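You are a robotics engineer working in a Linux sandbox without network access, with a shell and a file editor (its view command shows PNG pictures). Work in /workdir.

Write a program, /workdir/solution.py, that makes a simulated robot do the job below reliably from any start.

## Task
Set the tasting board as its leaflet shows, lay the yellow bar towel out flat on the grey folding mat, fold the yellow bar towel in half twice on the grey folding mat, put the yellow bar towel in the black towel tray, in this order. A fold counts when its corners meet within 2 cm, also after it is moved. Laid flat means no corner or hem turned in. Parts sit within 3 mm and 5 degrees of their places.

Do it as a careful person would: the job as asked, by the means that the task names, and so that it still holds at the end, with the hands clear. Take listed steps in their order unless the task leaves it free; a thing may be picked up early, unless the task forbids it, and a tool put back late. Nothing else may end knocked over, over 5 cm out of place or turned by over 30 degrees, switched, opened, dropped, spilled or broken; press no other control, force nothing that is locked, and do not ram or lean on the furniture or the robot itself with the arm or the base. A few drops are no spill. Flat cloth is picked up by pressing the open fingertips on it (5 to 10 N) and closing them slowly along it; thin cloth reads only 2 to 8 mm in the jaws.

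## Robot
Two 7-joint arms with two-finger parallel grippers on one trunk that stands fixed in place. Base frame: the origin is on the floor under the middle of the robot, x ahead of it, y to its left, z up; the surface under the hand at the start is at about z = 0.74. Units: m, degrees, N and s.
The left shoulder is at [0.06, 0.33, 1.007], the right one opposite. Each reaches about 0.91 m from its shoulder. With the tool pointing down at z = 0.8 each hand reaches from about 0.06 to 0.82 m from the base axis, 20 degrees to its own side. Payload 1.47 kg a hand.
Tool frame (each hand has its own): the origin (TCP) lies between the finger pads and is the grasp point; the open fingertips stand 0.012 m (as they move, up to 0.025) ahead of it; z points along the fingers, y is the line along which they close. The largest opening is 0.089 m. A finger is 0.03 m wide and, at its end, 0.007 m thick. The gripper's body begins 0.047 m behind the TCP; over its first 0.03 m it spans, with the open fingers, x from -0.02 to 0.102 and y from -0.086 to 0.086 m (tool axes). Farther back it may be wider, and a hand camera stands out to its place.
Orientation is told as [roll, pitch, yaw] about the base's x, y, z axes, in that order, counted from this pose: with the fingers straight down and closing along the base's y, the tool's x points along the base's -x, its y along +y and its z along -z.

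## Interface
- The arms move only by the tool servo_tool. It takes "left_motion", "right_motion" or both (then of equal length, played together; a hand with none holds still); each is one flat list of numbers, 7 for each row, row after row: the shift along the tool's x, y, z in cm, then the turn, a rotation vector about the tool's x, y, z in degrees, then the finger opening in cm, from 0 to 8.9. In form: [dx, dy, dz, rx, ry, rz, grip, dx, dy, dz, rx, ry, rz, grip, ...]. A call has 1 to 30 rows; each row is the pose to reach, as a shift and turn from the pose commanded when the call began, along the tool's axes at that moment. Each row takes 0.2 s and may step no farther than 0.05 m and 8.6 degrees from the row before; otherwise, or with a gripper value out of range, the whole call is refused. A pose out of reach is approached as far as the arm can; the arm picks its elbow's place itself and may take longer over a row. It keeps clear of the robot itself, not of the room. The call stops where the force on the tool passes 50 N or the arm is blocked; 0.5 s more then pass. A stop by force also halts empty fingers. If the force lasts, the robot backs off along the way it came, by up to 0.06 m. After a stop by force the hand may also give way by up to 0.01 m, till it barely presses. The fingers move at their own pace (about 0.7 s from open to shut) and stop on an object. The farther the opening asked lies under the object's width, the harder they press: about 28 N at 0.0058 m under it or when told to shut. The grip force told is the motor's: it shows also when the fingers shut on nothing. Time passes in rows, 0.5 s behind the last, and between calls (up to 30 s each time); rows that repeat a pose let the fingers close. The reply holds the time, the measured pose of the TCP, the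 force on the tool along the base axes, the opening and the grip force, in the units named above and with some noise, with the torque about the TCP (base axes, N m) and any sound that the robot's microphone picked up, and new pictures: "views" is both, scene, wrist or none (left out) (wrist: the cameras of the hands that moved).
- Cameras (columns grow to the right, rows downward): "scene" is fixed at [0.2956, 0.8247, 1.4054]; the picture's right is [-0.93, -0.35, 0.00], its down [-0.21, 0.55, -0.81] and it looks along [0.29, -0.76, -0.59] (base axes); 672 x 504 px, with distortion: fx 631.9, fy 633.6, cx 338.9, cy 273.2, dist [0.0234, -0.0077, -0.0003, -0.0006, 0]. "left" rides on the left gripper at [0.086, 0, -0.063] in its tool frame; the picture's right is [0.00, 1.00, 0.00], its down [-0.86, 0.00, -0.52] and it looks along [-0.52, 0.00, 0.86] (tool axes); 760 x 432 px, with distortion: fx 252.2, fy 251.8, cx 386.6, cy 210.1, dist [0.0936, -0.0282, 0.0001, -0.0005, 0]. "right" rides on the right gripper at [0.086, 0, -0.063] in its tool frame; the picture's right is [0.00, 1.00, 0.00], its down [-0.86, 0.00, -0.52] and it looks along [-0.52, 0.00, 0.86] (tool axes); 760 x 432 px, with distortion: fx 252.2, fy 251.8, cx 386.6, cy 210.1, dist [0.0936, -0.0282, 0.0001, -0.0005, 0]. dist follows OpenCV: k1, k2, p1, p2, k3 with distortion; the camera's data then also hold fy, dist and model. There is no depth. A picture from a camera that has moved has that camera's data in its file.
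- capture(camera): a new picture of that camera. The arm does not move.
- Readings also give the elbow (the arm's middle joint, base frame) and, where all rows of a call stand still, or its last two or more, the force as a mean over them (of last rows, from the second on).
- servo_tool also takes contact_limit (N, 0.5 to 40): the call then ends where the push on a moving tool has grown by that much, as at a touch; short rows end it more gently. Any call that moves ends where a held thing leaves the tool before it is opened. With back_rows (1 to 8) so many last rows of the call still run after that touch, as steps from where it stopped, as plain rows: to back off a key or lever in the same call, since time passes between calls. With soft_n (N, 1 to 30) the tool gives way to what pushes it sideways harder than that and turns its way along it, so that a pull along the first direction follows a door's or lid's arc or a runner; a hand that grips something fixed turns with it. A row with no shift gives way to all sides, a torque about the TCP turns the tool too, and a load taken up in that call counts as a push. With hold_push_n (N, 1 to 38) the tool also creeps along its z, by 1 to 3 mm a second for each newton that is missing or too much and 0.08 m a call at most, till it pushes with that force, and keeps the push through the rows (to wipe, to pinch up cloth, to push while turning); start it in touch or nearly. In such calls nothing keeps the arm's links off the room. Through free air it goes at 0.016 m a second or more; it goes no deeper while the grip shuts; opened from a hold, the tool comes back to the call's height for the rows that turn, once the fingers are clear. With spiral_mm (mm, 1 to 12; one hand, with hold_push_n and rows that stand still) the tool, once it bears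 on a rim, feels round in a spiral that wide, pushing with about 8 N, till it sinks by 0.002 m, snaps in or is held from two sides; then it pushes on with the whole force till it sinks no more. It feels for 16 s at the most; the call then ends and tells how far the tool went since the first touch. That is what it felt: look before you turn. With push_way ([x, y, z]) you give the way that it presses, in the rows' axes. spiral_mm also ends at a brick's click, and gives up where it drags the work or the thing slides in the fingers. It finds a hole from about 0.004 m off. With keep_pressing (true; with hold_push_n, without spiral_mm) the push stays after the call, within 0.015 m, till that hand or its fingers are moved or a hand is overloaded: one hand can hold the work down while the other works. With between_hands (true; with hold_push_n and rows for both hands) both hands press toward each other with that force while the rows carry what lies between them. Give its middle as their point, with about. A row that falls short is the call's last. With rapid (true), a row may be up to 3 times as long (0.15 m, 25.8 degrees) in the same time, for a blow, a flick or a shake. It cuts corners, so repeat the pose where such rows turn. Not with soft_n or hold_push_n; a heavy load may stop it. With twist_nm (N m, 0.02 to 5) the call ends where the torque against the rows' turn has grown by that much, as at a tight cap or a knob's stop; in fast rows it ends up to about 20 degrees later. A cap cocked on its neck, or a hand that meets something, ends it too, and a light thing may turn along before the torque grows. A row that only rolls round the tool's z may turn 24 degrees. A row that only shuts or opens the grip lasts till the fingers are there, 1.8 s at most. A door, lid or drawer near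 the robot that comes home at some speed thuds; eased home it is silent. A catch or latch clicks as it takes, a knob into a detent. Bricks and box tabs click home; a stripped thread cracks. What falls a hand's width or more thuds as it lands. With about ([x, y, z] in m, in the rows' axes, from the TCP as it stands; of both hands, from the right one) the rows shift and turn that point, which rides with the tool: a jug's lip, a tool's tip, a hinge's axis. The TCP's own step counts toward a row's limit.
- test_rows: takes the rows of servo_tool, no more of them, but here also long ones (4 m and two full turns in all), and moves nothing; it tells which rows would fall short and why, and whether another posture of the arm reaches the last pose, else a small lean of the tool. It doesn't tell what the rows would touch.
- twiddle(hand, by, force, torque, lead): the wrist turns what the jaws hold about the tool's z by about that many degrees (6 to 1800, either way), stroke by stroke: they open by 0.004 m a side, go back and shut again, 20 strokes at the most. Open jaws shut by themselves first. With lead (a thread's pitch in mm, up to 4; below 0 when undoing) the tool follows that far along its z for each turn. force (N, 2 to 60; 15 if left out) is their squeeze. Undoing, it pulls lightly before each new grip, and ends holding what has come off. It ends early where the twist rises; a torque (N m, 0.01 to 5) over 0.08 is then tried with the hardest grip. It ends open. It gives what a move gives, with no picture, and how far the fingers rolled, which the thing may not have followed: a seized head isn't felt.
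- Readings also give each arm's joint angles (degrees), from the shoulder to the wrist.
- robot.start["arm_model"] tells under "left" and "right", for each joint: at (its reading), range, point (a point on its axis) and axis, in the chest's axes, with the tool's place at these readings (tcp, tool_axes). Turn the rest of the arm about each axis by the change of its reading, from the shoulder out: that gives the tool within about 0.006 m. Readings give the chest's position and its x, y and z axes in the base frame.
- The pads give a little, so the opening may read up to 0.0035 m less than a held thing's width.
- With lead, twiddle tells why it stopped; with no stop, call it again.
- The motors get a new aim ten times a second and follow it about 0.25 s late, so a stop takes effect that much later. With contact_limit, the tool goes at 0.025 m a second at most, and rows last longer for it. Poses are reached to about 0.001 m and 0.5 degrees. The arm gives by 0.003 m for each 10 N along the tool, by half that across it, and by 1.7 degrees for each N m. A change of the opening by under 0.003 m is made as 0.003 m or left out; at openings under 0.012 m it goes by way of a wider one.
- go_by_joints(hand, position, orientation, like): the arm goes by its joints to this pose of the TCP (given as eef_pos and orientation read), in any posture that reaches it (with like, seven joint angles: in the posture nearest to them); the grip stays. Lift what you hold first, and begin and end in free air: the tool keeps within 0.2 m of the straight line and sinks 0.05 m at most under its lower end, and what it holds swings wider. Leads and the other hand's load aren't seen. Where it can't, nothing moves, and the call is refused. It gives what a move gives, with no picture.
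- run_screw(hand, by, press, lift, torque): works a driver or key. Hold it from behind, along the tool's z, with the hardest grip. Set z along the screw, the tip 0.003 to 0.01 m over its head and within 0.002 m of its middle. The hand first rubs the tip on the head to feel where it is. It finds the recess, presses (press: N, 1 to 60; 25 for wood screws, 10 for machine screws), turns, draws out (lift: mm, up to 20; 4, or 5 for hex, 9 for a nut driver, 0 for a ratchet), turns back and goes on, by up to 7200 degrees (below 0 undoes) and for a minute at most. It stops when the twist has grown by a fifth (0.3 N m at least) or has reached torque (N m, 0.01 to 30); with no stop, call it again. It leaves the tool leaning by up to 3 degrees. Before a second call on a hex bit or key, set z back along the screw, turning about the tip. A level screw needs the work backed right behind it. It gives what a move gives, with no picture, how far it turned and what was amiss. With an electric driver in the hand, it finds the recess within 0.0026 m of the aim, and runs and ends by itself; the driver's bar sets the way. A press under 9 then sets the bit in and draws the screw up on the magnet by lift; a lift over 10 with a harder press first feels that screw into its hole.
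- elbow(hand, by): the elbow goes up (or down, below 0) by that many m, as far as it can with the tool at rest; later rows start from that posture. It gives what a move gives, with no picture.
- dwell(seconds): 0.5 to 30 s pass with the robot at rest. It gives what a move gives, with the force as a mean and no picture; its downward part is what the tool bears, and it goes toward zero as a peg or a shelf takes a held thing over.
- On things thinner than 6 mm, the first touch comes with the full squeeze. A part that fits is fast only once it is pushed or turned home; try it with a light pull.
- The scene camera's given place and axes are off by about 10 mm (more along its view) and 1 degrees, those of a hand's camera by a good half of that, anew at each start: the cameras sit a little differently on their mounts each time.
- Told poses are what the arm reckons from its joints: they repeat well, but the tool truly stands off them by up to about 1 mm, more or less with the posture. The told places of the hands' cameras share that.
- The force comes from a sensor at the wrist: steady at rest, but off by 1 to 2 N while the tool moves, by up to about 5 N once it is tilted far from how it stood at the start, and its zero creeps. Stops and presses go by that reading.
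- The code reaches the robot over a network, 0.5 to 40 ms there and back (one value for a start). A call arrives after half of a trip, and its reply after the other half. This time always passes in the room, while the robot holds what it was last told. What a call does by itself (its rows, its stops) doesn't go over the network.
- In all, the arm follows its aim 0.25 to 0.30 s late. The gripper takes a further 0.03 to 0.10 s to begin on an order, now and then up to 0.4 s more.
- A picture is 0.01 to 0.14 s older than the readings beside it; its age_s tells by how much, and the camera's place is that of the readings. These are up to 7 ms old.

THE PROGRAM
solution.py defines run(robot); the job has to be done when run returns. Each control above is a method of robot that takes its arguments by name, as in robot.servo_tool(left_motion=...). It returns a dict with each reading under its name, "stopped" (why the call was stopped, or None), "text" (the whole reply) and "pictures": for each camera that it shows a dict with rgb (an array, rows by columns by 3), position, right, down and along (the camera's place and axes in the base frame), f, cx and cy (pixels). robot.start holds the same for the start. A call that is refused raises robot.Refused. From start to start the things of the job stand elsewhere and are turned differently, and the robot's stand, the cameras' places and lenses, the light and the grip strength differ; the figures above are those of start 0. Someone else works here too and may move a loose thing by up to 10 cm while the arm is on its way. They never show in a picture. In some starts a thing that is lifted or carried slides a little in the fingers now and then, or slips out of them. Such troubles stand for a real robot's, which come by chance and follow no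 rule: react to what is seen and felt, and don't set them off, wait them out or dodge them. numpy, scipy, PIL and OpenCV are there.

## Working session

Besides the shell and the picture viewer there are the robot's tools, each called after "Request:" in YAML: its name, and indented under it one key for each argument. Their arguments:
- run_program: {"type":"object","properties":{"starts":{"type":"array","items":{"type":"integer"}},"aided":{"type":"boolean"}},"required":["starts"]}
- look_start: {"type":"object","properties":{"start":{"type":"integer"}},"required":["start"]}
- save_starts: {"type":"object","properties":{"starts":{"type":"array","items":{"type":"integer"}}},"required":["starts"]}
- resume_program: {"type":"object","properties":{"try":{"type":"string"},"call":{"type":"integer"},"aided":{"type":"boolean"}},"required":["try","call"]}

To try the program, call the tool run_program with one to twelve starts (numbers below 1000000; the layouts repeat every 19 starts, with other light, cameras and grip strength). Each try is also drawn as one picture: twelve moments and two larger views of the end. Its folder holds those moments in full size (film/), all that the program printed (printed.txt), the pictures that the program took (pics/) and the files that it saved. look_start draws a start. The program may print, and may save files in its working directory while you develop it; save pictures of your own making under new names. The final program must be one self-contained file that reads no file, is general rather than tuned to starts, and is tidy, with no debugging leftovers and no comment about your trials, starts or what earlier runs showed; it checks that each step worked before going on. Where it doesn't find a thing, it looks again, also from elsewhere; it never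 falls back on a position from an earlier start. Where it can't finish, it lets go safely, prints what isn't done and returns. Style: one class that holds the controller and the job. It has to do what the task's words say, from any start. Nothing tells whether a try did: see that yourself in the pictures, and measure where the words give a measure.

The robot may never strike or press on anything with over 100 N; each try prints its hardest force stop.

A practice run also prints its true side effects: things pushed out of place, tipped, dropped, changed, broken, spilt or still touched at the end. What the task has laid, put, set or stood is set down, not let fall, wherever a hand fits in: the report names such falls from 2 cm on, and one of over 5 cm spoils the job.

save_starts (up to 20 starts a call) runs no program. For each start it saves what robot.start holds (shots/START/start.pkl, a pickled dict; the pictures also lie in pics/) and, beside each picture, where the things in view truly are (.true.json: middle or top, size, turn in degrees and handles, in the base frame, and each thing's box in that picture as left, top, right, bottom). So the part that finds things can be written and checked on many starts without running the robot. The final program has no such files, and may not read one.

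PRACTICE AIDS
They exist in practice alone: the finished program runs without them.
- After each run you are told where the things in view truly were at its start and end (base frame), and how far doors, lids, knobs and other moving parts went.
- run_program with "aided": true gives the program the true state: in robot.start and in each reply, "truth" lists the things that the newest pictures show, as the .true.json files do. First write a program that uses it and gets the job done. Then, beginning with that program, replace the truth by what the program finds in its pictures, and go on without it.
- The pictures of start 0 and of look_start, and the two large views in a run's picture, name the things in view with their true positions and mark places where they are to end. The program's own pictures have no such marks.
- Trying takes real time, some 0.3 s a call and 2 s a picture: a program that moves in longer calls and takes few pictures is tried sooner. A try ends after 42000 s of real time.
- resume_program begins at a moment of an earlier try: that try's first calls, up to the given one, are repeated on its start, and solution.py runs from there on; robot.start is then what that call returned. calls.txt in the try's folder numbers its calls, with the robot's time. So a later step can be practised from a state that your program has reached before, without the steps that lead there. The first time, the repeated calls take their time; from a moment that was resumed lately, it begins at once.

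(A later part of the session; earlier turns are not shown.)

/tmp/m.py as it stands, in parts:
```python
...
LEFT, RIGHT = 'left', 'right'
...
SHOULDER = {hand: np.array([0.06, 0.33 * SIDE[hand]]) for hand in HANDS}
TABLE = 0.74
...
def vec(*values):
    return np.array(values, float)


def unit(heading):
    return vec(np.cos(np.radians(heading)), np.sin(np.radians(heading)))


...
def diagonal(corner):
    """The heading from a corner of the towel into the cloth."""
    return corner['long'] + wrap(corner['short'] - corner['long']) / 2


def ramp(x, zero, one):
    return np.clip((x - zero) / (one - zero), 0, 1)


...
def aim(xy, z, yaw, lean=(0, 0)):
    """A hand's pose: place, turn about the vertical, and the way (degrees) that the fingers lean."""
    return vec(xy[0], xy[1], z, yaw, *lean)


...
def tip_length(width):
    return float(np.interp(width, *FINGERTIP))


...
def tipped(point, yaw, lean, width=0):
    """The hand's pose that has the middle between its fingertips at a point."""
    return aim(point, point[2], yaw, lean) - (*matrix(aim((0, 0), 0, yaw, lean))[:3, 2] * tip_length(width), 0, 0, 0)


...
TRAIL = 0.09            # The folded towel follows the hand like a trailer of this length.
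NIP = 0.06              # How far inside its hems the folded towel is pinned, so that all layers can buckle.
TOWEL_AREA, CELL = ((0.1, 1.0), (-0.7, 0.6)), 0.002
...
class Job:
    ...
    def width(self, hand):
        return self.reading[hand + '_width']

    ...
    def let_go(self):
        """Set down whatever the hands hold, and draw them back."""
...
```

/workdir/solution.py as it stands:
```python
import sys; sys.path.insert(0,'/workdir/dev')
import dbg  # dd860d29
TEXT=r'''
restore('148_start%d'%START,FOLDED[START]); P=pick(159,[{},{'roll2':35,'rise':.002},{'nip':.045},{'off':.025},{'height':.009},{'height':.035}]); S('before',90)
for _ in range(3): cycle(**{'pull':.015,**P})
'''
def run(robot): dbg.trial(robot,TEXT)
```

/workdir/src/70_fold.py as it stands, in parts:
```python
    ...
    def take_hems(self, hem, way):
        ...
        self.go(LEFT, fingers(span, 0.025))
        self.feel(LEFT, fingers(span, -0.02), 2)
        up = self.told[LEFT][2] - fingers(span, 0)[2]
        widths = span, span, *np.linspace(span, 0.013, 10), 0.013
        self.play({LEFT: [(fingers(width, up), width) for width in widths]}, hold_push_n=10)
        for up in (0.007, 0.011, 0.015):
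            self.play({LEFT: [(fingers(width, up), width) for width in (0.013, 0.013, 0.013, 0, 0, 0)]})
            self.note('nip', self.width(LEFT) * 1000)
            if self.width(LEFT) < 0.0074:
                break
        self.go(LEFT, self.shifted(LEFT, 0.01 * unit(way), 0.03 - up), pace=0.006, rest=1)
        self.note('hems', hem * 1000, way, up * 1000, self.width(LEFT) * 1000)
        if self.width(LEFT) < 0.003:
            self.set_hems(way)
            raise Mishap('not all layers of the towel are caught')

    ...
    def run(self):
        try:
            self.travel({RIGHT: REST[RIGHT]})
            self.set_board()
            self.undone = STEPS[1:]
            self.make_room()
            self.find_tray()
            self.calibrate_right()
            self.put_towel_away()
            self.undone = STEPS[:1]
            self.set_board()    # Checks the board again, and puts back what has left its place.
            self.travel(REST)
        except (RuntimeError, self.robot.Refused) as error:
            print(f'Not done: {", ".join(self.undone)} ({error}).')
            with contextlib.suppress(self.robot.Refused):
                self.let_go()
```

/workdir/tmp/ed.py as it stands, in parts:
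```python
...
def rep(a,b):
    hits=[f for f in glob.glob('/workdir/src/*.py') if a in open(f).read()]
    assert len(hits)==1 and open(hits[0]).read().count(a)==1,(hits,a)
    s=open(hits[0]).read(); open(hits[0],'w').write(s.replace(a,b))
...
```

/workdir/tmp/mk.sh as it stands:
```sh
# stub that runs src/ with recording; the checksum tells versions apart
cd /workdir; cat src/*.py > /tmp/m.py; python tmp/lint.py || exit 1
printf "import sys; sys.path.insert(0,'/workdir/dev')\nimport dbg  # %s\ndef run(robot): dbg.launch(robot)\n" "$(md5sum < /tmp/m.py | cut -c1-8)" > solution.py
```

```bash
cd /workdir && cat src/20_arms.py src/50_cloth.py
```

```text
class Job:
    """The arms' controller, the eyes and the steps of the job. A step that fails raises RuntimeError."""

    def __init__(self, robot):
        self.robot = robot
        self.reading = robot.start
        self.grip = {hand: self.width(hand) for hand in HANDS}
        self.told = {hand: unmatrix(self.tool(hand), self.wrist_yaw(hand)) for hand in HANDS}
        self.mount = {hand: np.zeros(6) for hand in HANDS}
        self.greys = {hand: [] for hand in HANDS}
        self.dice = np.random.default_rng(0)
        self.board = self.mat = self.tray = None
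        self.parts = {}
        self.held = None
        self.laid_corners = []
        self.undone = STEPS

    # ------------------------------------------------------------------ arms

    def tool(self, hand):
        tool = np.eye(4)
        turn = Rotation.from_euler('xyz', self.reading[hand + '_orientation'], degrees=True)
        tool[:3, :3], tool[:3, 3] = turn.as_matrix() * (-1, 1, -1), self.reading[hand + '_eef_pos']
        return tool

    def wrist_yaw(self, hand):
        """Roughly the hand's yaw, counted through whole turns as the last joint stands."""
        return easy_yaw(hand, self.reading[hand + '_eef_pos']) + SIDE[hand] * self.reading[hand + '_joint angles'][6]

    def pose(self, hand):
        return unmatrix(self.tool(hand), self.told[hand][3])

    def shifted(self, hand, xy=(0, 0), up=0.0):
        return self.told[hand] + (*xy, up, 0, 0, 0)

    def width(self, hand):
        return self.reading[hand + '_width']

    @staticmethod
    def rows(origin, steps):
        """The controller's rows for (pose, opening) steps."""
        rows = []
        for pose, width in steps:
            step = np.linalg.inv(matrix(origin)) @ matrix(pose)
            turn = Rotation.from_matrix(step[:3, :3]).as_rotvec(degrees=True)
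            rows += [*step[:3, 3] * 100, *turn, np.clip(width * 100, 0, 8.9)]
        return [float(number) for number in rows]

    def play(self, steps, **options):
        """Run each hand's steps, all hands together. Returns whether they ran to their end."""
        for first in range(0, min(map(len, steps.values())), 30):
            batch = {hand: steps[hand][first:first + 30] for hand in steps}
            motions = {hand + '_motion': self.rows(self.told[hand], batch[hand]) for hand in steps}
            self.reading = self.robot.servo_tool(**motions, **options)
            ended = self.reading['stopped'] or 'out of reach' in self.reading['text']
            for hand in steps:
                goal, self.grip[hand] = batch[hand][-1]
                self.told[hand][3] = min((pose for pose, _ in batch[hand][::-1]),
                                         key=lambda pose: norm(matrix(pose) - self.tool(hand)))[3]
                error = self.pose(hand) - goal
                self.told[hand] = goal + error * (1 if ended or options or norm(error[:3]) > 0.003 else 0.3)
            if ended:
                return False
        return True

    def steps(self, ways, pace=0.04, rest=0, ease=True):
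        """Even steps from where the hands are through their waypoints, which they pass together."""
        knots = {hand: np.array([self.told[hand], *way]) for hand, way in ways.items()}
        legs = np.diff(list(knots.values()), axis=1)
        cost = np.maximum(norm(legs[..., :3], axis=2) / pace, norm(legs[..., 3:], axis=2) / 7.5).max(0) + 1e-6
        marks = np.r_[0, np.cumsum(cost)]
        speed = np.ones(int(np.ceil(marks[-1])))
        if ease and len(speed) > 1:
            speed = np.r_[0.25, 0.6, speed[2:], 0.75, 0.45, 0.15]
        times = np.r_[np.cumsum(speed) / speed.sum(), np.ones(rest)] * marks[-1]
        return {hand: [(pose, self.grip[hand]) for pose in np.stack([np.interp(times, marks, k) for k in way.T], 1)]
                for hand, way in knots.items()}

    def move(self, ways, pace=0.04, rest=0, grip=None):
        if grip is not None:
            self.grip.update(dict.fromkeys(ways, grip))
        return self.play(self.steps(ways, pace, rest))

    def go(self, hand, *way, **options):
        return self.move({hand: way or [self.told[hand]]}, **options)

    def feel(self, hand, pose, force, pace=0.004):
        """Go toward a pose until something is touched. Returns whether it was."""
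        self.play(self.steps({hand: [pose]}, pace, ease=False), contact_limit=force)
        return bool(self.reading['stopped'])

    def reaches(self, hand, *way):
        """Whether the hand can follow this way from where it is."""
        steps = self.steps({hand: way}, ease=False)[hand]
        steps = steps[::-1][::len(steps) // 30 + 1][::-1]
        reply = self.robot.test_rows(**{hand + '_motion': self.rows(self.told[hand], steps)})
        return 'would fall short' not in reply['text']

    def travel(self, goals, clear=0.93, grip=None):
        """Rise to a height that is clear of everything, cross over, and come down on the goals.

        An arm that has become twisted is straightened if its hand ends empty and high over the table.
        """
        def high(hand, pose):
            far = norm(pose[:2] - SHOULDER[hand]) > 0.66
            return pose if pose[2] >= clear else aim(pose, clear, pose[3], pose[4:] * far)

        ways = {hand: [high(hand, self.told[hand]), high(hand, goal), goal] for hand, goal in goals.items()}
        through = self.move(ways, rest=1, grip=grip)
        if self.reading['stopped']:
            return False
        for hand, goal in goals.items():
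            if not through and (norm(self.pose(hand) - goal) > 8 or norm(self.pose(hand)[:3] - goal[:3]) > 0.02):
                self.untangle(hand, goal[3])
                self.go(hand, high(hand, goal), goal, rest=1)
            twisted = abs(self.reading[hand + '_joint angles'][2]) > 20
            if twisted and self.pose(hand)[2] > 1 and not (self.held or self.holds(hand)):
                self.unwind(hand, goal)
        return through or all(norm(self.pose(hand)[:3] - goal[:3]) < 0.005 for hand, goal in goals.items())

    def untangle(self, hand, yaw):
        """Draw a hand toward its shoulder, and give its arm an easy posture there."""
        xy = SHOULDER[hand] + 0.42 * unit(heading(self.told[hand][:2] - SHOULDER[hand]))
        near = 0.8 * self.told[hand][:2] + 0.2 * xy
        self.go(hand, aim(near, max(self.told[hand][2], 0.9), self.told[hand][3]), aim(xy, 1.02, self.told[hand][3]))
        if self.pose(hand)[2] > 0.95:
            self.unwind(hand, aim(xy, 1.02, easy_yaw(hand, xy) + np.clip(yaw - easy_yaw(hand, xy), -150, 150)))

    def unwind(self, hand, pose):
        """Go by the joints to a pose in free air, in the posture that has the elbow on top."""
        way = heading(pose[:2] - SHOULDER[hand])
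        like = vec(-way * SIDE[hand], -17, 0, 120, 0, 75, (pose[3] - easy_yaw(hand, pose)) * SIDE[hand])
        turn = Rotation.from_matrix(matrix(pose)[:3, :3] * (-1, 1, -1)).as_euler('xyz', degrees=True)
        try:
            self.reading = self.robot.go_by_joints(hand=hand, position=pose[:3].tolist(), orientation=turn.tolist(),
                                                   like=like.tolist())
        except self.robot.Refused:
            return
        self.told[hand] = unmatrix(self.tool(hand), self.wrist_yaw(hand))


    # ------------------------------------------------------------------ seeing the towel

    def chart(self, view, height=0.003):
        """The towel as a view shows it, seen from above: maps of cloth, stripe and what is shown, and its outline."""
        def blur(image, size):
            return cv2.GaussianBlur(image.astype(np.float32), (0, 0), size / CELL)

        things = self.others() + [({'solids': [block(0.13, 0.055, 0, 0.024)]}, self.board)]
        shown = self.level(view, view['free'] & ~self.shadow(view, things, 0), TOWEL_AREA, height, CELL) > 0.99
        red, green, blue = cv2.split(self.level(view, view['image'], TOWEL_AREA, height, CELL))
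        brightest = np.percentile(view['image'], 99.5, (0, 1))
        glare = (np.minimum(red / brightest[0], green / brightest[1]) > 0.9) & shown
        tint = blur((1.8 * green - 0.8 * red - blue) / (red + green + 20), 0.001) * (red > 0.8 * green) * shown
        deepest = np.maximum(ndimage.maximum_filter(blur(tint, 0.003), 21), np.where(glare, 0.06, 0.11))
        yellow = ramp(tint / deepest, 0.25, 0.75)
        core = ndimage.binary_opening(yellow > np.where(glare, 0.3, 0.9), iterations=2)
        near = blur(core, 0.008)
        light = np.minimum(*(colour * near / (blur(colour * core, 0.008) + 1e-3) for colour in (red, green)))
        stripe = ramp(light, 0.8, 0.96) * (1 - yellow) * (near > 0.03) * shown
        labels, count = ndimage.label(ndimage.binary_closing((yellow + stripe > 0.5) | glare, iterations=2))
        inside = ndimage.binary_erosion(labels, iterations=3) & (stripe > 0.8)
        aside = TOWEL_AREA[1][0] + CELL * np.arange(labels.shape[1]) < self.mat[1, 3] - MAT_HALF[1]
        worth = np.where(aside, 0.1, 1) * CELL ** 2     # In glare, other cloth beside the mat looks much the same.
        sizes = np.minimum(*(ndimage.sum(part * worth, labels, range(1, count + 1)) for part in (core, 6 * inside)))
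        if not count or sizes.max() < 0.002:
            return None
        cloth = ndimage.binary_fill_holes(labels == sizes.argmax() + 1)
        rim, clear = cloth & ~ndimage.binary_erosion(cloth), ndimage.binary_erosion(shown, iterations=2)
        return {'cloth': cloth, 'stripe': np.float32(stripe * cloth), 'area': cloth.sum() * CELL ** 2,
                'rim': self.places(rim), 'free rim': self.places(rim & clear), 'middle': self.places(cloth).mean(0),
                'whole': clear[rim].mean() > 0.97}

    @staticmethod
    def places(mask):
        return np.argwhere(mask) * CELL + np.array(TOWEL_AREA)[:, 0]

    def read(self, chart, layer, points):
        return self.sample(chart[layer], ((points - np.array(TOWEL_AREA)[:, 0]) / CELL)[..., ::-1])

    def corners(self, chart):
        """The towel's own corners that lie open, told from folds by how the stripes end; the surest first.

        Each has its tip, the headings of its long and short hem, and a score.
        """
        def mean(layer, start, end, offsets):
            return np.max([self.read(chart, layer, ends[:, None] + np.linspace((start, v), (end, v), 7) @ axes).mean(1)
                           for v in offsets], 0)

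        stripe = cv2.GaussianBlur(chart['stripe'], (0, 0), 1.5)
        slope = (cv2.Sobel(stripe, -1, 0, 1) + 1j * cv2.Sobel(stripe, -1, 1, 0)) ** 2
        grain = np.degrees(np.angle(-ndimage.gaussian_filter(slope, 4)))[stripe > 0.7] / 2
        longs = np.tile(np.r_[grain, grain + 180], 2)
        shorts = longs + np.repeat((90, -90), len(longs) // 2)
        axes = np.stack([unit(longs).T, unit(shorts).T], 1)
        ends = np.tile(self.places(stripe > 0.7), (4, 1)) - 0.022 * axes[:, 0]
        if not len(ends):
            return []
        scores = np.prod([ramp(mean(layer, *lines), wrong, right) for layer, wrong, right, *lines in CORNER], 0)
        beyond = mean('cloth', -0.016, -0.008, [0, 0.02]), mean('cloth', 0.005, 0.05, [-0.032])
        scores *= 1 - 0.7 * abs(beyond[0] - beyond[1])
        corners = []
        while scores.max() > 0.2:
            i = scores.argmax()
            near = norm(ends - ends[i], axis=1) < 0.03
            tip = ends[near & (scores > 0.8 * scores[i]) & ((axes * axes[i]).sum((1, 2)) > 1.8)].mean(0) - 0.0145 * axes[i, 1]
            on_top = min(beyond[0][i], beyond[1][i]) > 0.5
            corners.append({'tip': tip if on_top else self.tip(chart, tip, (longs[i] + shorts[i]) / 2, 0.025),
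                            'long': longs[i], 'short': shorts[i], 'score': scores[i], 'on top': on_top})
            scores[near] = 0
        return corners

    @staticmethod
    def tip(chart, near, inward, radius):
        """The point of the outline near a place that stands out farthest against a heading."""
        rim = chart['rim'][norm(chart['rim'] - near, axis=1) < radius]
        if not len(rim):
            return near
        depth = rim @ unit(inward)
        return rim[depth < depth.min() + 0.002].mean(0) - 0.002 * unit(inward)

    @staticmethod
    def edge(chart, near, inward, rim='free rim'):
        """Where the outline crosses a heading within 3 cm of a place."""
        depth, aside = ((chart[rim] - near) @ unit(way) for way in (inward, inward + 90))
        depth = depth[(abs(depth) < 0.03) & (abs(aside) < 0.015)]
        if len(depth) < 4:
            raise Mishap('the towel is not where it was')
        return near + (np.median(depth) - CELL / 2) * unit(inward)

    def end(self, chart, corner, inset):
        """The point of the short edge at a corner that lies that far from the long hem."""
        along = 0.03 * unit(corner['long'])
        hem = self.edge(chart, corner['tip'] + along, corner['short'])
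        return self.edge(chart, hem - along + inset * unit(corner['short']), corner['long'], 'rim')

    def peak(self, chart, inward):
        """The outline's foremost point against a heading, as a corner, with how much blunter than square it is."""
        tip = self.tip(chart, chart['middle'], inward, 1)
        blunt = np.ptp(chart['rim'][(chart['rim'] - tip) @ unit(inward) < 0.01] @ unit(inward + 90)) / 2 - 0.01
        return {'tip': tip, 'long': inward + 45, 'short': inward - 45, 'blunt': blunt,
                'score': ramp(blunt, 0.06, 0), 'on top': False}

    def quad(self, chart):
        """The four corners of the outline: near left, far left, far right, near right."""
        turn = wrap(cv2.minAreaRect(chart['rim'].astype(np.float32))[2], 90)
        corners = [self.peak(chart, turn + inward) for inward in (-45, -135, 135, 45)]
        for i, corner in enumerate(corners):
            sides = sorted((corners[k]['tip'] - corner['tip'] for k in (i - 1, i - 3)), key=norm)
            corner.update(short=heading(sides[0]), long=heading(sides[1]), score=max(corner['score'], 0.6))
        return corners

    def was_laid(self, corner, slack):
        """Whether a hand has last let go of a corner near this one."""
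        return any(norm(corner['tip'] - tip) < slack for tip in self.laid_corners)

    def likely_corners(self, chart):
        """The corners that show as such, and the points of the outline, which may be corners that are rolled up."""
        if min(abs(self.misfit(chart, *sides)).max() for sides in ((BREADTH, LENGTH), (LENGTH, BREADTH))) < 0.05:
            return self.quad(chart)
        corners = [{**corner, 'score': corner['score'] ** (4 if corner['on top'] else 0.6)} for corner in self.corners(chart)]
        corners = [corner for corner in corners if corner['score'] > 0.66]
        for peak in sorted((self.peak(chart, inward) for inward in range(0, 360, 10)), key=lambda peak: peak['blunt']):
            if all(norm(peak['tip'] - corner['tip']) > 0.05 for corner in corners):
                peak['score'] *= 0.9 if self.was_laid(peak, 0.045) else 0.4
                corners += [peak, {**peak, 'long': peak['short'], 'short': peak['long']}]
        return corners

    def misfit(self, chart, breadth, length):
        """How far the outline's sides and area are from those of a rectangle that lies across the robot's front."""
        tips = np.array([corner['tip'] for corner in self.quad(chart)])
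        sides = norm(tips - np.roll(tips, -1, 0), axis=1)
        bulge = (chart['area'] - cv2.contourArea(tips.astype(np.float32))) / length
        return np.r_[sides - (breadth, length, breadth, length), bulge]

    def see_close(self, hand, height=0.003):
        """Chart what the hand's camera shows of the towel."""
        chart = self.chart(self.look(hand), height)
        if chart is None:
            raise Mishap('the towel is not where it was')
        return chart

    def look_down(self, hand, xy, height=1.1):
        """A view from above of a place, with the other hand out of the way."""
        offset = xy - (0.1, 0) - SHOULDER[hand]
        over = aim(SHOULDER[hand] + offset * min(1, 0.68 / norm(offset)), height, 180 * SIDE[hand], (25, 0))
        self.travel({**REST, hand: over}, grip=OPEN)
        return self.look(hand)

    def see_towel(self, near, height=0.003):
        """Chart the whole towel. It is looked for near a place first, then all over the table."""
        for place in (near, *(self.mat[:2, 3] + shift for shift in ((0.2, 0), (0, 0), (0.15, -0.25), (0.15, 0.3)))):
            for _ in range(3):
                view = self.look_down(RIGHT if place[1] < 0.1 else LEFT, place)
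                if not self.fit_board([view], slide=4):
                    self.note('board moved?')
                    self.survey([])
                chart = self.chart(view, height)
                if chart is None:
                    break
                if chart['whole'] or norm(chart['middle'] - place) < 0.03:
                    return chart
                place = chart['middle']
        raise RuntimeError('cannot find the towel')

    def find_tray(self):
        """Find the tray: where it was last or beyond the board, else all around there."""
        near = self.board[:2, 3] + (0.2, 0.05) if self.tray is None else self.tray[:2, 3]
        for shift in ((0, 0), (0, 0.12), (0, -0.12), (-0.1, 0.25), (0.1, -0.25)):
            pose = self.find_flat([self.look_down(LEFT, near + shift)], TRAY, 0.3)
            if pose is not None:
                self.tray = pose
                return
        raise RuntimeError('cannot find the tray')

    def calibrate_right(self):
        """Fit the right hand's camera to the board and the mat, as the left one has found them."""
        views = []
        for *shift, yaw, lean in ((0.1, 0.06, -90, 0), (0.08, -0.05, -180, 20), (0.12, 0.14, -180, 25), (0.1, -0.08, -270, 0)):
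            self.travel({**REST, RIGHT: aim(self.mat[:2, 3] + shift, 1.07, yaw, (lean, 0))}, grip=OPEN)
            views.append(self.look(RIGHT))
        lines = [carry(pose, line) for shape, pose in ((BOARD, self.board), (MAT, self.mat)) for line in shape['lines']]
        self.calibrate(views, {'solids': [], 'step': 0.006, 'lines': lines}, np.eye(4), np.zeros(6))
```

```bash
cd /workdir && cat src/60_towel.py
```

```text
    # ------------------------------------------------------------------ handling cloth

    def holds(self, hand):
        return self.grip[hand] == 0 and self.width(hand) > 0.0008

    def clear_way(self, hand):
        self.travel({other: REST[other] for other in HANDS if other != hand})

    def hover(self, spots, width, clear=0.93):
        """Bring hands over their (place, yaw), at a height for a close look."""
        if not self.travel({hand: aim(xy, 0.86, yaw) for hand, (xy, yaw) in spots.items()}, clear, width):
            raise Mishap('a hand does not reach the towel')

    def touch_down(self, spots, width):
        """Set the fingertips of each hand on the cloth at its (place, yaw)."""
        def fingers(hand, up):
            return aim(spots[hand][0], TABLE + tip_length(width) + up, spots[hand][1])

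        self.move({hand: [fingers(hand, 0.06), fingers(hand, 0.025)] for hand in spots}, grip=width)
        for hand in spots:
            if norm(self.pose(hand)[:2] - spots[hand][0]) > 0.005 or not self.feel(hand, fingers(hand, -0.01), 2):
                raise Mishap('a hand does not reach the towel')

    def work_fingers(self, outward, widths, **options):
        """Take the fingers through some openings. Toward a hand's heading, only the finger on that side moves."""
        self.play({hand: [(self.shifted(hand, (0, 0) if way is None else (width - widths[0]) / 2 * unit(way)), width)
                          for width in widths] for hand, way in outward.items()}, **options)

    def gather(self, spots, span, force, outward=None):
        """Press the open fingertips on the cloth and close them slowly along it."""
        self.touch_down(spots, span)
        self.work_fingers(dict.fromkeys(spots, outward), (span, *np.linspace(span, 0.013, int(span / 0.007)), 0, 0, 0),
                          hold_push_n=force)
        self.move({hand: [self.shifted(hand, up=0.008)] for hand in spots}, rest=1)
        self.note('gather', [round(self.width(hand) * 1000, 1) for hand in spots])
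        return min(map(self.width, spots))

    def pinch(self, hand, edge, inward, yaw, depth, force):
        """Pin the cloth with one fingertip, that deep inside an edge, and sweep the edge up to it with the other."""
        span = depth + 0.01
        return self.gather({hand: (edge + (depth - span / 2) * unit(inward), yaw)}, span, force, inward + 180)

    def release(self, outward, span=0.05):
        """Open toward each hand's heading, so that the pinched cloth springs flat, and rise."""
        self.work_fingers(outward, (0, *np.linspace(0.013, span, 4), span, span))
        self.move({hand: [self.shifted(hand, up=0.08)] for hand in outward}, pace=0.02)

    def slide(self, hand, xy, shift, force):
        """Press the open fingertips on the towel at a place, and shift it as it lies."""
        spot = {hand: (xy, easy_yaw(hand, xy) + wrap(heading(shift) - easy_yaw(hand, xy), 180))}
        self.clear_way(hand)
        self.hover(spot, 0.06)
        self.touch_down(spot, 0.06)
        self.play(self.steps({hand: [self.told[hand], self.shifted(hand, shift)]}, pace=0.008), hold_push_n=force)
        self.go(hand, self.shifted(hand, up=0.08), pace=0.02)

    def sweep(self, ways, **options):
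        """Move hands that hold the towel. If one loses it they go on; False once neither has it."""
        for _ in range(3):
            if self.move(ways, **options) or not any(map(self.holds, ways)):
                break
            lead = next(iter(ways))
            last = np.argmin([norm(pose[:3] - self.told[lead][:3]) for pose in ways[lead]])
            ways = {hand: way[min(last + 1, len(way) - 1):] for hand, way in ways.items()}
        return any(map(self.holds, ways))

    def let_go(self):
        """Set down whatever the hands hold, and draw them back."""
        for hand in HANDS:
            if self.holds(hand) or (self.held and hand == LEFT):
                self.go(hand, aim(self.told[hand], max(min(self.told[hand][2], 0.87), 0.78), self.told[hand][3]), pace=0.02)
                self.feel(hand, aim(self.told[hand], 0.76, self.told[hand][3]), 2)
                self.go(hand, grip=0.06, rest=4)
        self.held = None
        self.travel(REST)

    # ------------------------------------------------------------------ laying the towel out

    def board_end(self):
        """How far to the right the board reaches."""
        return carry(self.board, rectangle(0.1275, 0.0525, 0))[:, 1].min()

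    def towel_place(self):
        """The middle of the open towel's place on the mat, clear of the board."""
        x, y = self.mat[:2, 3]
        return vec(x, np.clip(self.board_end() - 0.235, y - 0.038, y))

    def make_room(self):
        """Nudge the board to the left if it covers the towel's place on the mat: by under 5 cm, where that will do."""
        def fingers(past, z):
            end = self.board[:2, 3] - 0.1275 * unit(way)
            return aim(end + (past - 0.02) * unit(way), z, way, 20 * unit(way))

        for _ in range(3):
            lack = self.mat[1, 3] + 0.225 - self.board_end()
            if lack < 0.03:
                return
            way = 90 + wrap(heading(self.board[:2, 0]) - 90, 180)
            self.travel({**REST, LEFT: fingers(-0.03, 0.88)}, grip=0.06)
            there = self.fit_board([self.look(LEFT)], slide=4)
            if there:
                self.go(LEFT, fingers(-0.015, TABLE + 0.0285), pace=0.02)
                self.feel(LEFT, fingers(max(min(lack, 0.044), lack - 0.046), TABLE + 0.0285), 15)
                self.go(LEFT, fingers(-0.015, 0.79), fingers(-0.015, 0.9))
            self.set_board()
            if there and self.board_end() > self.mat[1, 3] + 0.17:
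                return
        raise RuntimeError('the board covers the mat')

    def has_room(self, hand, xy, spare=0.0):
        """Whether the hand can pinch at this place, or could once it is shifted by some spare distance."""
        clear = clearance(self.tray, TRAY_HALF, xy) > max(0.028 - spare, 0) and clearance(self.board, (0.14, 0.08), xy) > 0
        return clear and 0.17 < norm(xy - SHOULDER[hand]) < REACH + spare and xy[0] > self.mat[0, 3] - 0.19

    def pair_plan(self, pair):
        """How to lift the towel by two corners, and what that is worth.

        The plan names the hem between them, the hand that goes first, how far it draws the other corner
        into reach, the hand that still falls short if any, and each hand's first and last yaw.
        """
        line = pair[LEFT]['tip'] - pair[RIGHT]['tip']
        swing = wrap(90 - heading(line))
        arms = [np.linspace(SHOULDER[hand], pair[hand]['tip'], 20) for hand in HANDS]
        worth = pair[LEFT]['score'] * pair[RIGHT]['score'] * (1 - abs(swing) / 900) * (abs(swing) < 125)
        worth *= ramp(norm(arms[0][:, None] - arms[1], axis=2).min(), 0.08, 0.14)
        for hem, length, gain in (('long', LENGTH, 3), ('short', BREADTH, 1.2)):
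            if all(corner['score'] > 0.4 and abs(wrap(corner[hem] - heading(-SIDE[hand] * line))) < 20
                   for hand, corner in pair.items()):
                worth *= gain if abs(norm(line) - length) < 0.06 else 0.5
        if norm(line) > LENGTH + 0.03 or all(self.was_laid(corner, 0.07) for corner in pair.values()):
            worth *= 0.5
        hem = 'long' if norm(line) > 0.3 else 'short'
        first, second = sorted(HANDS, key=lambda hand: pair[hand]['tip'][0])
        draws = np.outer(np.arange(0, 0.09 if norm(line) > 0.25 else 0.01, 0.01), SIDE[first] * unit(heading(line)))
        far = norm(pair[second]['tip'] + draws - SHOULDER[second], axis=1)
        draw = draws[np.maximum(far, REACH - 0.004).argmin()]
        short = first if norm(pair[first]['tip'] - SHOULDER[first]) > REACH else second if far.min() > REACH else None
        yaws = {}
        for hand, corner in pair.items():
            easy = easy_yaw(hand, corner['tip'])
            bend = 90 * np.sign(wrap(corner[hem] - diagonal(corner)))
            turn = swing + wrap(-135 * SIDE[hand] - diagonal(corner) - bend - swing)
            last = min(vec(225, 45)[:1 + (hem == 'long')] * SIDE[hand], key=lambda last: abs(last - turn - easy))
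            yaws[hand] = last - turn, last
            worth *= (abs(last - turn - easy) < 160) * (0.93 if bend * SIDE[hand] > 0 else 1)
        return {'worth': worth * (0.8 if short else 1), 'pair': pair, 'hem': hem, 'order': (first, second),
                'draw': draw, 'short': short, 'yaws': yaws}

    def take_corner(self, hand, corner, yaw, slack=0.03):
        """Pinch a corner, after a close look that finds it within some slack of its place."""
        inward = diagonal(corner)
        for depth in (0.036, 0.042):
            self.hover({hand: (corner['tip'] + 0.012 * unit(inward), yaw)}, depth + 0.01, clear=0.93 * (depth < 0.04))
            chart = self.see_close(hand)
            tips = [self.tip(chart, corner['tip'], inward, slack + 0.02)]
            if corner['on top']:
                tips = [seen['tip'] for seen in self.corners(chart) if abs(wrap(seen['long'] - corner['long'])) < 30]
            tips = [tip for tip in tips if norm(tip - corner['tip']) < slack]
            self.note('corner', hand, corner['tip'], tips)
            if not tips:
                break
            if self.pinch(hand, tips[0], inward, yaw, depth, 5) > 0.0016:
                return
            self.release({hand: inward + 180})
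        raise Mishap('a corner of the towel is missed')

    def take_pair(self, plan):
        """Pinch a corner with each hand. The first one makes way for the second, or draws it into reach."""
        pair, (first, second) = plan['pair'], plan['order']
        line = pair[first]['tip'] - pair[second]['tip']
        away = unit(heading(line))
        self.clear_way(first)
        self.take_corner(first, pair[first], plan['yaws'][first][0])
        taken = self.shifted(first)
        if norm(line) < 0.25:
            self.go(first, aim(taken[:2] + 0.02 * away, 0.78, taken[3], -30 * away))
        else:
            self.go(first, self.shifted(first, plan['draw'], 0.015), pace=0.015)
        try:
            self.take_corner(second, {**pair[second], 'tip': pair[second]['tip'] + plan['draw']},
                             plan['yaws'][second][0], 0.03 + 0.7 * norm(plan['draw']))
        except Mishap:
            self.travel({second: REST[second]})
            self.go(first, taken, pace=0.015)
            self.release({first: diagonal(pair[first]) + 180})
            raise

    def tauten(self, hang, gap):
        """Draw the hands apart till the hem between them pulls. Returns the gap at which it is just slack."""
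        def pull():
            return (self.reading['right_force'][1] - self.reading['left_force'][1]) / 2

        slack = pull()
        while gap < LENGTH + 0.03 and all(map(self.holds, HANDS)) and pull() - slack < 0.7:
            gap += 0.006
            self.move({hand: [hang(hand, gap)] for hand in HANDS}, rest=2)
        self.note('taut', gap, pull() - slack)
        return gap - 0.002 - 0.002 * np.clip(pull() - slack, 0, 4)

    def spread(self, yaws, hem):
        """Lift the towel by what the hands hold till it hangs free, and draw it down flat toward the robot."""
        def station(hand, gap, share):
            """A hand's pose on the slope, from 1 at its top to 0 at its end."""
            x, y = self.towel_place()
            if hem == 'long':
                drop, lean, end = 0.255, 28, (x - 0.11, y)
            else:
                drop, lean, end = 0.38, 60, (max(0.28, x - 0.15), min(y + 0.05, -0.13))
            back, up, lean = (np.interp(share, (0, 0.1, 0.8, 0.95, 1), values) for values in (
                (0, 0.03, drop - 0.025, drop + 0.06, drop + 0.06), (0.008, 0.025, drop - 0.035, drop + 0.01, drop + 0.03),
                (0, 0, 0.9 * lean, lean, lean)))
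            inward = 12 * (hem == 'short') * min(1, 5 * up)
            return aim(vec(*end) + (back, SIDE[hand] * gap / 2), 0.766 + up, yaws[hand], (lean, -SIDE[hand] * inward))

        def lift(hand, share, rise):
            start, end = self.told[hand], station(hand, gap, 1)
            pose = start + (end - start) * (share, share, rise, share, rise, share)
            if len(yaws) == 2:
                line = self.told[LEFT][:2] - self.told[RIGHT][:2]
                turned = unit(heading(line) + share * wrap(90 - heading(line))) * (norm(line) + share * (gap - norm(line)))
                pose[:2] += SIDE[hand] / 2 * (turned - (1 - share) * line - share * vec(0, gap))
            return pose

        gap = 0.2 if hem == 'short' else min(norm(self.told[LEFT][:2] - self.told[RIGHT][:2]), 0.35)
        course = (0, 0.2), (0.15, 0.65), (0.4, 0.85), (0.7, 0.95), (1, 1)
        if not self.sweep({hand: [lift(hand, *knot) for knot in course] for hand in yaws}, pace=0.03, rest=4):
            return
        if all(map(self.holds, HANDS)):
            gap = self.tauten(lambda hand, gap: station(hand, gap, 1), gap)
            hem = 'long' if gap > 0.32 else 'short'
        if self.sweep({hand: [station(hand, gap, share) for share in (1, 0.95, 0.8, 0.1, 0)] for hand in yaws}, pace=0.03):
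            self.release({hand: 135 * SIDE[hand] for hand in yaws if self.holds(hand)})

    def inside(self, chart, hand):
        """The places well inside the outline that a hand can work at: those with room around them, if there are any."""
        depth = ndimage.distance_transform_edt(chart['cloth']) * CELL
        places = [place for place in self.places(depth > min(0.035, 0.7 * depth.max()))[::10]
                  if norm(place - SHOULDER[hand]) < REACH and abs(clearance(self.tray, TRAY_HALF, place)) > 0.045]
        return [place for place in places if self.has_room(hand, place)] or places

    def shove(self, chart, hand, tip, way, distance):
        """Slide the towel as it lies along a heading, with the fingers just ahead of a corner."""
        shift = distance * unit(way)
        xy = min(self.inside(chart, hand), key=lambda place: norm(place - tip - 0.06 * unit(way)), default=None)
        if xy is None:
            return self.fetch(chart)
        self.slide(hand, xy, shift, 6)
        self.laid_corners = [corner + shift for corner in self.laid_corners]

    def fetch(self, chart):
        """Pick the towel up anywhere with one hand, and draw it out on the mat."""
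        hand = LEFT if chart['middle'][1] > 0 else RIGHT
        places = self.inside(chart, hand)
        if not len(places):
            raise RuntimeError('the towel is out of reach')
        spot = {hand: (places[self.dice.integers(len(places))], 225 * SIDE[hand])}
        self.clear_way(hand)
        self.hover(spot, 0.05)
        self.gather(spot, 0.05, 6)
        self.spread({hand: 225 * SIDE[hand]}, 'short')

    def stroke(self, corner, under):
        """Smooth a curled corner outward with shut fingers. One that curls under is first rolled inward."""
        def fingers(depth, up):
            return aim(corner['tip'] + depth * unit(inward), TABLE + tip_length(0) + up, yaw)

        inward = diagonal(corner)
        hand = LEFT if corner['tip'][1] > self.mat[1, 3] else RIGHT
        yaw = easy_yaw(hand, corner['tip']) + wrap(inward + 90 - easy_yaw(hand, corner['tip']), 180)
        self.travel({**REST, hand: fingers(0.004 if under else 0.045, 0.06)}, grip=0)
        if under:
            self.go(hand, fingers(0.004, 0.02), pace=0.02)
            self.feel(hand, fingers(0.025, -0.008), 2)
            up = self.told[hand][2] - fingers(0, 0)[2]
            self.play(self.steps({hand: [fingers(0.035, up), fingers(0.012 - corner['blunt'], up)]}, pace=0.005), hold_push_n=3)
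        else:
            self.go(hand, fingers(0.045, 0.006), pace=0.02)
            self.go(hand, fingers(0.002, 0.006), pace=0.006)
            self.feel(hand, fingers(0.002, -0.01), 5)
        self.go(hand, self.shifted(hand, up=0.06), pace=0.02)

    def lies_open(self, chart, slack):
        """Whether the whole towel lies along the mat and on it."""
        beyond = max(clearance(self.mat, MAT_HALF, corner['tip']) for corner in self.quad(chart))
        return abs(self.misfit(chart, BREADTH, LENGTH)).max() < slack and beyond < 0.012

    def open_further(self, chart, chance):
        """Take one step toward the open towel; chance is how much the choice of corners is left to the dice."""
        corners = self.likely_corners(chart)
        self.note('corners', [(c['tip'], round(float(c['score']), 2)) for c in corners[:6]])
        pairs = [dict(zip(HANDS, two)) for two in itertools.permutations(corners, 2)]
        plans = [self.pair_plan(pair) for pair in pairs
                 if all(self.has_room(hand, corner['tip'], 0.07) for hand, corner in pair.items())]
        plan = max(plans, key=lambda plan: plan['worth'] * (1 - chance * self.dice.random()), default={'worth': 0})
        if plan['worth'] < 0.05:
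            self.note('fetch')
            return self.fetch(chart)
        self.note('pair', {k: v for k, v in plan.items() if k != 'pair'}, [c['tip'] for c in plan['pair'].values()])
        for hand, corner in plan['pair'].items():
            tip, back = corner['tip'], SHOULDER[hand] - corner['tip']
            if hand == plan['short']:
                return self.shove(chart, hand, tip, heading(back), norm(back) - REACH + 0.015)
            if clearance(self.tray, TRAY_HALF, tip) < 0.028:
                return self.shove(chart, hand, tip, heading(tip - self.tray[:2, 3]), 0.03)
        self.take_pair(plan)
        self.spread({hand: plan['yaws'][hand][1] for hand in HANDS}, plan['hem'])
        self.laid_corners = [self.told[hand][:2] for hand in HANDS if plan['pair'][hand]['score'] > 0.6]

    def lay_out(self):
        """Lay the towel out flat on the mat and return its chart.

        A pinched corner stays curled, which hardly shows from above if it stands up, so those on the right are always stroked.
        """
        strokes = 0
        for turn in itertools.count():
            chart = self.see_towel(self.towel_place() + (0.12, 0.03))
            if self.board_end() < self.mat[1, 3] + 0.17:
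                self.make_room()
            curled = {i: corner for i, corner in enumerate(self.quad(chart))
                      if corner['blunt'] > (0.0035, 0.006, 0.012)[strokes] or i > 1 and not strokes}
            self.note('flat?', 'blunt', vec(*[c['blunt'] for c in self.quad(chart)]) * 1000, 'misfit', self.misfit(chart, BREADTH, LENGTH) * 1000)
            if self.lies_open(chart, 0.018) and not curled:
                return chart
            if turn == 11:
                raise RuntimeError('the towel does not lie flat')
            try:
                if self.lies_open(chart, 0.035) and curled and strokes < 2:
                    strokes += 1
                    for i, corner in curled.items():
                        self.stroke(corner, (i == 0) == (strokes == 1))
                else:
                    strokes = 0
                    self.open_further(chart, 0.8 * ramp(turn, 3, 8))
            except Mishap as error:
                self.note('mishap', error)
                self.let_go()
```

```bash
cd /workdir && cat tmp/ed.py && cat tmp/st3.py && cat dev/dbg.py && cat tmp/lint.py
```

```text
import glob
def rep(a,b):
    hits=[f for f in glob.glob('/workdir/src/*.py') if a in open(f).read()]
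    assert len(hits)==1 and open(hits[0]).read().count(a)==1,(hits,a)
    s=open(hits[0]).read(); open(hits[0],'w').write(s.replace(a,b))
def between(a,b,new):
    "replace from a up to (not including) b"
    hits=[f for f in glob.glob('/workdir/src/*.py') if a in open(f).read()]; assert len(hits)==1,(hits,a)
    s=open(hits[0]).read(); i=s.index(a); k=s.index(b,i+1) if b else len(s); open(hits[0],'w').write(s[:i]+new+s[k:])
import sys,re,glob,ast,numpy as np
# folded and stowed corner distances of a batch
def d(l):
    c=np.array(ast.literal_eval(re.search(r'\[\[.*\]\]',l).group(0)),float)
    return '%2d/%2d z%s'%(np.linalg.norm(c[:,None]-c,axis=2).max(),np.linalg.norm((c[:,None]-c)[...,:2],axis=2).max(),','.join('%d'%z for z in c[:,2]-740))
for r in sorted(glob.glob('runs/%s*'%sys.argv[1])):
    L=open(r+'/log.txt').read().split('\n'); out=[]; last=None
    for l in L:
        if ' look ' in l and '[[' in l: last=l
        if ' FOLD ' in l and last: out.append('F'+last.split()[0]+(' '+d(last) if 'open 0.2' in last or 'open 0.3' in last else ''))
        if ' hems ' in l: out.append('w%.1f'%float(l.split()[-1]))
        if 'mishap' in l or 'PRINT' in l or 'Error' in l: out.append('!'+l.split('mishap')[-1][:45])
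        if 'in tray' in l: out.append('size'+re.sub(r'\.\d+','',l.split('size')[1]).replace('  ',' '))
    print(r[5:],'|'.join(out),'END',last.split()[0] if last else '',d(last) if last else '')
"Records every call so that a try can be replayed offline."
import pickle, numpy as np, os, glob, traceback, time
np.set_printoptions(precision=3,suppress=True,linewidth=220)
def log(*a):
    with open('log.txt','a') as f: print(*[round(x,3) if isinstance(x,float) else x for x in a],file=f)
class Rec:
    def __init__(s,r):
        s.r=r; s.Refused=r.Refused; s.start=r.start; s.n=0; os.makedirs('rec',exist_ok=True); s.save('start',{},r.start)
    job=None
    def save(s,name,kw,out):
        pickle.dump((name,kw,dict(out)),open('rec/%04d_%s.pkl'%(s.n,name),'wb'))
        if s.job and name=='capture': pickle.dump({k:v for k,v in s.job.__dict__.items() if k not in('robot','reading')},open('rec/state_%04d.pkl'%s.n,'wb'))
        s.n+=1
    def __getattr__(s,name):
        def f(**kw):
            out=getattr(s.r,name)(**kw); s.save(name,kw,out)
            if name=='capture':
                t=[t for t in out.get('truth') or [] if 'towel' in t['name'] and 'own_corners' in t]
                if t:
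                    c=np.array(t[0]['own_corners']); d=[np.linalg.norm(c[a]-c[b]) for a,b in ((0,1),(3,2),(0,3),(1,2),(0,2),(1,3))]
                    t=[str(np.round(c*1000).astype(int).tolist()).replace(' ',''),'top',int(t[0]['top_z']*1000),'open',t[0]['lies_open'],'d',*[int(x*1000) for x in d]]
                log('#%d look'%(s.n-1),kw['camera'],*t)
            elif name=='servo_tool':
                ex=[l for l in out['text'].split('\n') if ':' not in l or len(l)>110]
                if ex and 'as much as was asked' not in ex[0] and 'contact_limit' not in kw: log('#%d !!'%(s.n-1),str(ex)[:300])
            elif name=='test_rows' and 'short' in out['text']: log('#%d test'%(s.n-1),out['text'].replace('\n',' ')[:400])
            return out
        return f
def launch(robot,step=None):
    src=''.join(open(f).read() for f in sorted(glob.glob('/workdir/src/*.py'))); open('main.py','w').write(src)
    g={}; exec(compile(src,'main.py','exec'),g); g['Job'].note=lambda s,*a:log('  t%.0f'%s.reading['time_s'],*a); g['print']=lambda *a:(log('PRINT',*a),print(*a))
    try:
        r=Rec(robot); j=r.job=g['Job'](r)
        if step: step(j,g)
        else: j.run()
    except Exception as e: log(traceback.format_exc()); print('EXC',repr(e)[:100])
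def trial(robot,text):
    "Run the text with src and dev/x.py in its namespace; j is the job."
    def step(j,g):
        g.update(j=j,log=log); exec(compile(open('/workdir/dev/x.py').read(),'x.py','exec'),g); exec(compile(text,'trial','exec'),g)
    launch(robot,step)
"undefined globals and unknown self.methods in /tmp/m.py"
import ast,builtins,symtable,sys,re
f=sys.argv[1] if len(sys.argv)>1 else '/tmp/m.py'
src=open(f).read(); g={}; exec(src,g)
def walk(t):
    for s in t.get_symbols():
        if s.is_global() and s.is_referenced() and s.get_name() not in g and not hasattr(builtins,s.get_name()) and not s.is_assigned(): print('UNDEFINED',s.get_name(),'in',t.get_name())
    for c in t.get_children(): walk(c)
walk(symtable.symtable(src,'m','exec'))
attrs={n.attr for n in ast.walk(ast.parse(src)) if isinstance(n,ast.Attribute) and isinstance(n.ctx,ast.Store)}
for m in set(re.findall(r'self\.(\w+)',src))-attrs-set(dir(g['Job']))-{'note'}: print('UNKNOWN self.'+m)
for m in [k for k in list(g['Job'].__dict__)+list(g) if not k.startswith('_') and len(re.findall(r'\b%s\b'%k,src))<2]: print('unused',m)
```

```bash
cd /workdir/tmp && python - <<'E'
from ed import *
rep("NIP = 0.06              #","NIP = 0.045             #")
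rep("""            return aim(corner['tip'] + depth * unit(inward), TABLE + tip_length(0) + up, yaw)

        inward = diagonal(corner)
        hand = LEFT if corner['tip'][1] > self.mat[1, 3] else RIGHT
""","""            return tipped(vec(*corner['tip'] + depth * unit(inward), TABLE + up), yaw, -lean * unit(inward))

        inward = diagonal(corner)
        hand = LEFT if corner['tip'][1] > self.mat[1, 3] else RIGHT
        lean = 15 * ramp(norm(corner['tip'] - SHOULDER[hand]), 0.24, 0.2)
""")
rep("""            self.reading = self.robot.servo_tool(**motions, **options)
""","""            try:
                self.reading = self.robot.servo_tool(**motions, **options)
            except self.robot.Refused as error:
                raise RuntimeError('a move is refused') from error
""")
rep("with contextlib.suppress(self.robot.Refused):\n                self.let_go()","with contextlib.suppress(RuntimeError, self.robot.Refused):\n                self.let_go()")
rep("if self.width(LEFT) < 0.0074:","if self.width(LEFT) < 0.0078:")
E
cd /workdir; grep -n "force\|50 N" runs/154_start480*/log.txt | head; grep -n "nip\|hems" runs/16[0-4]*/log.txt | cut -c1-150; sh tmp/mk.sh; cat solution.py
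```

```text
runs/161_start473/log.txt:1:P 161 {'nip': 0.045}
import sys; sys.path.insert(0,'/workdir/dev')
import dbg  # 18f91a3a
def run(robot): dbg.launch(robot)
```

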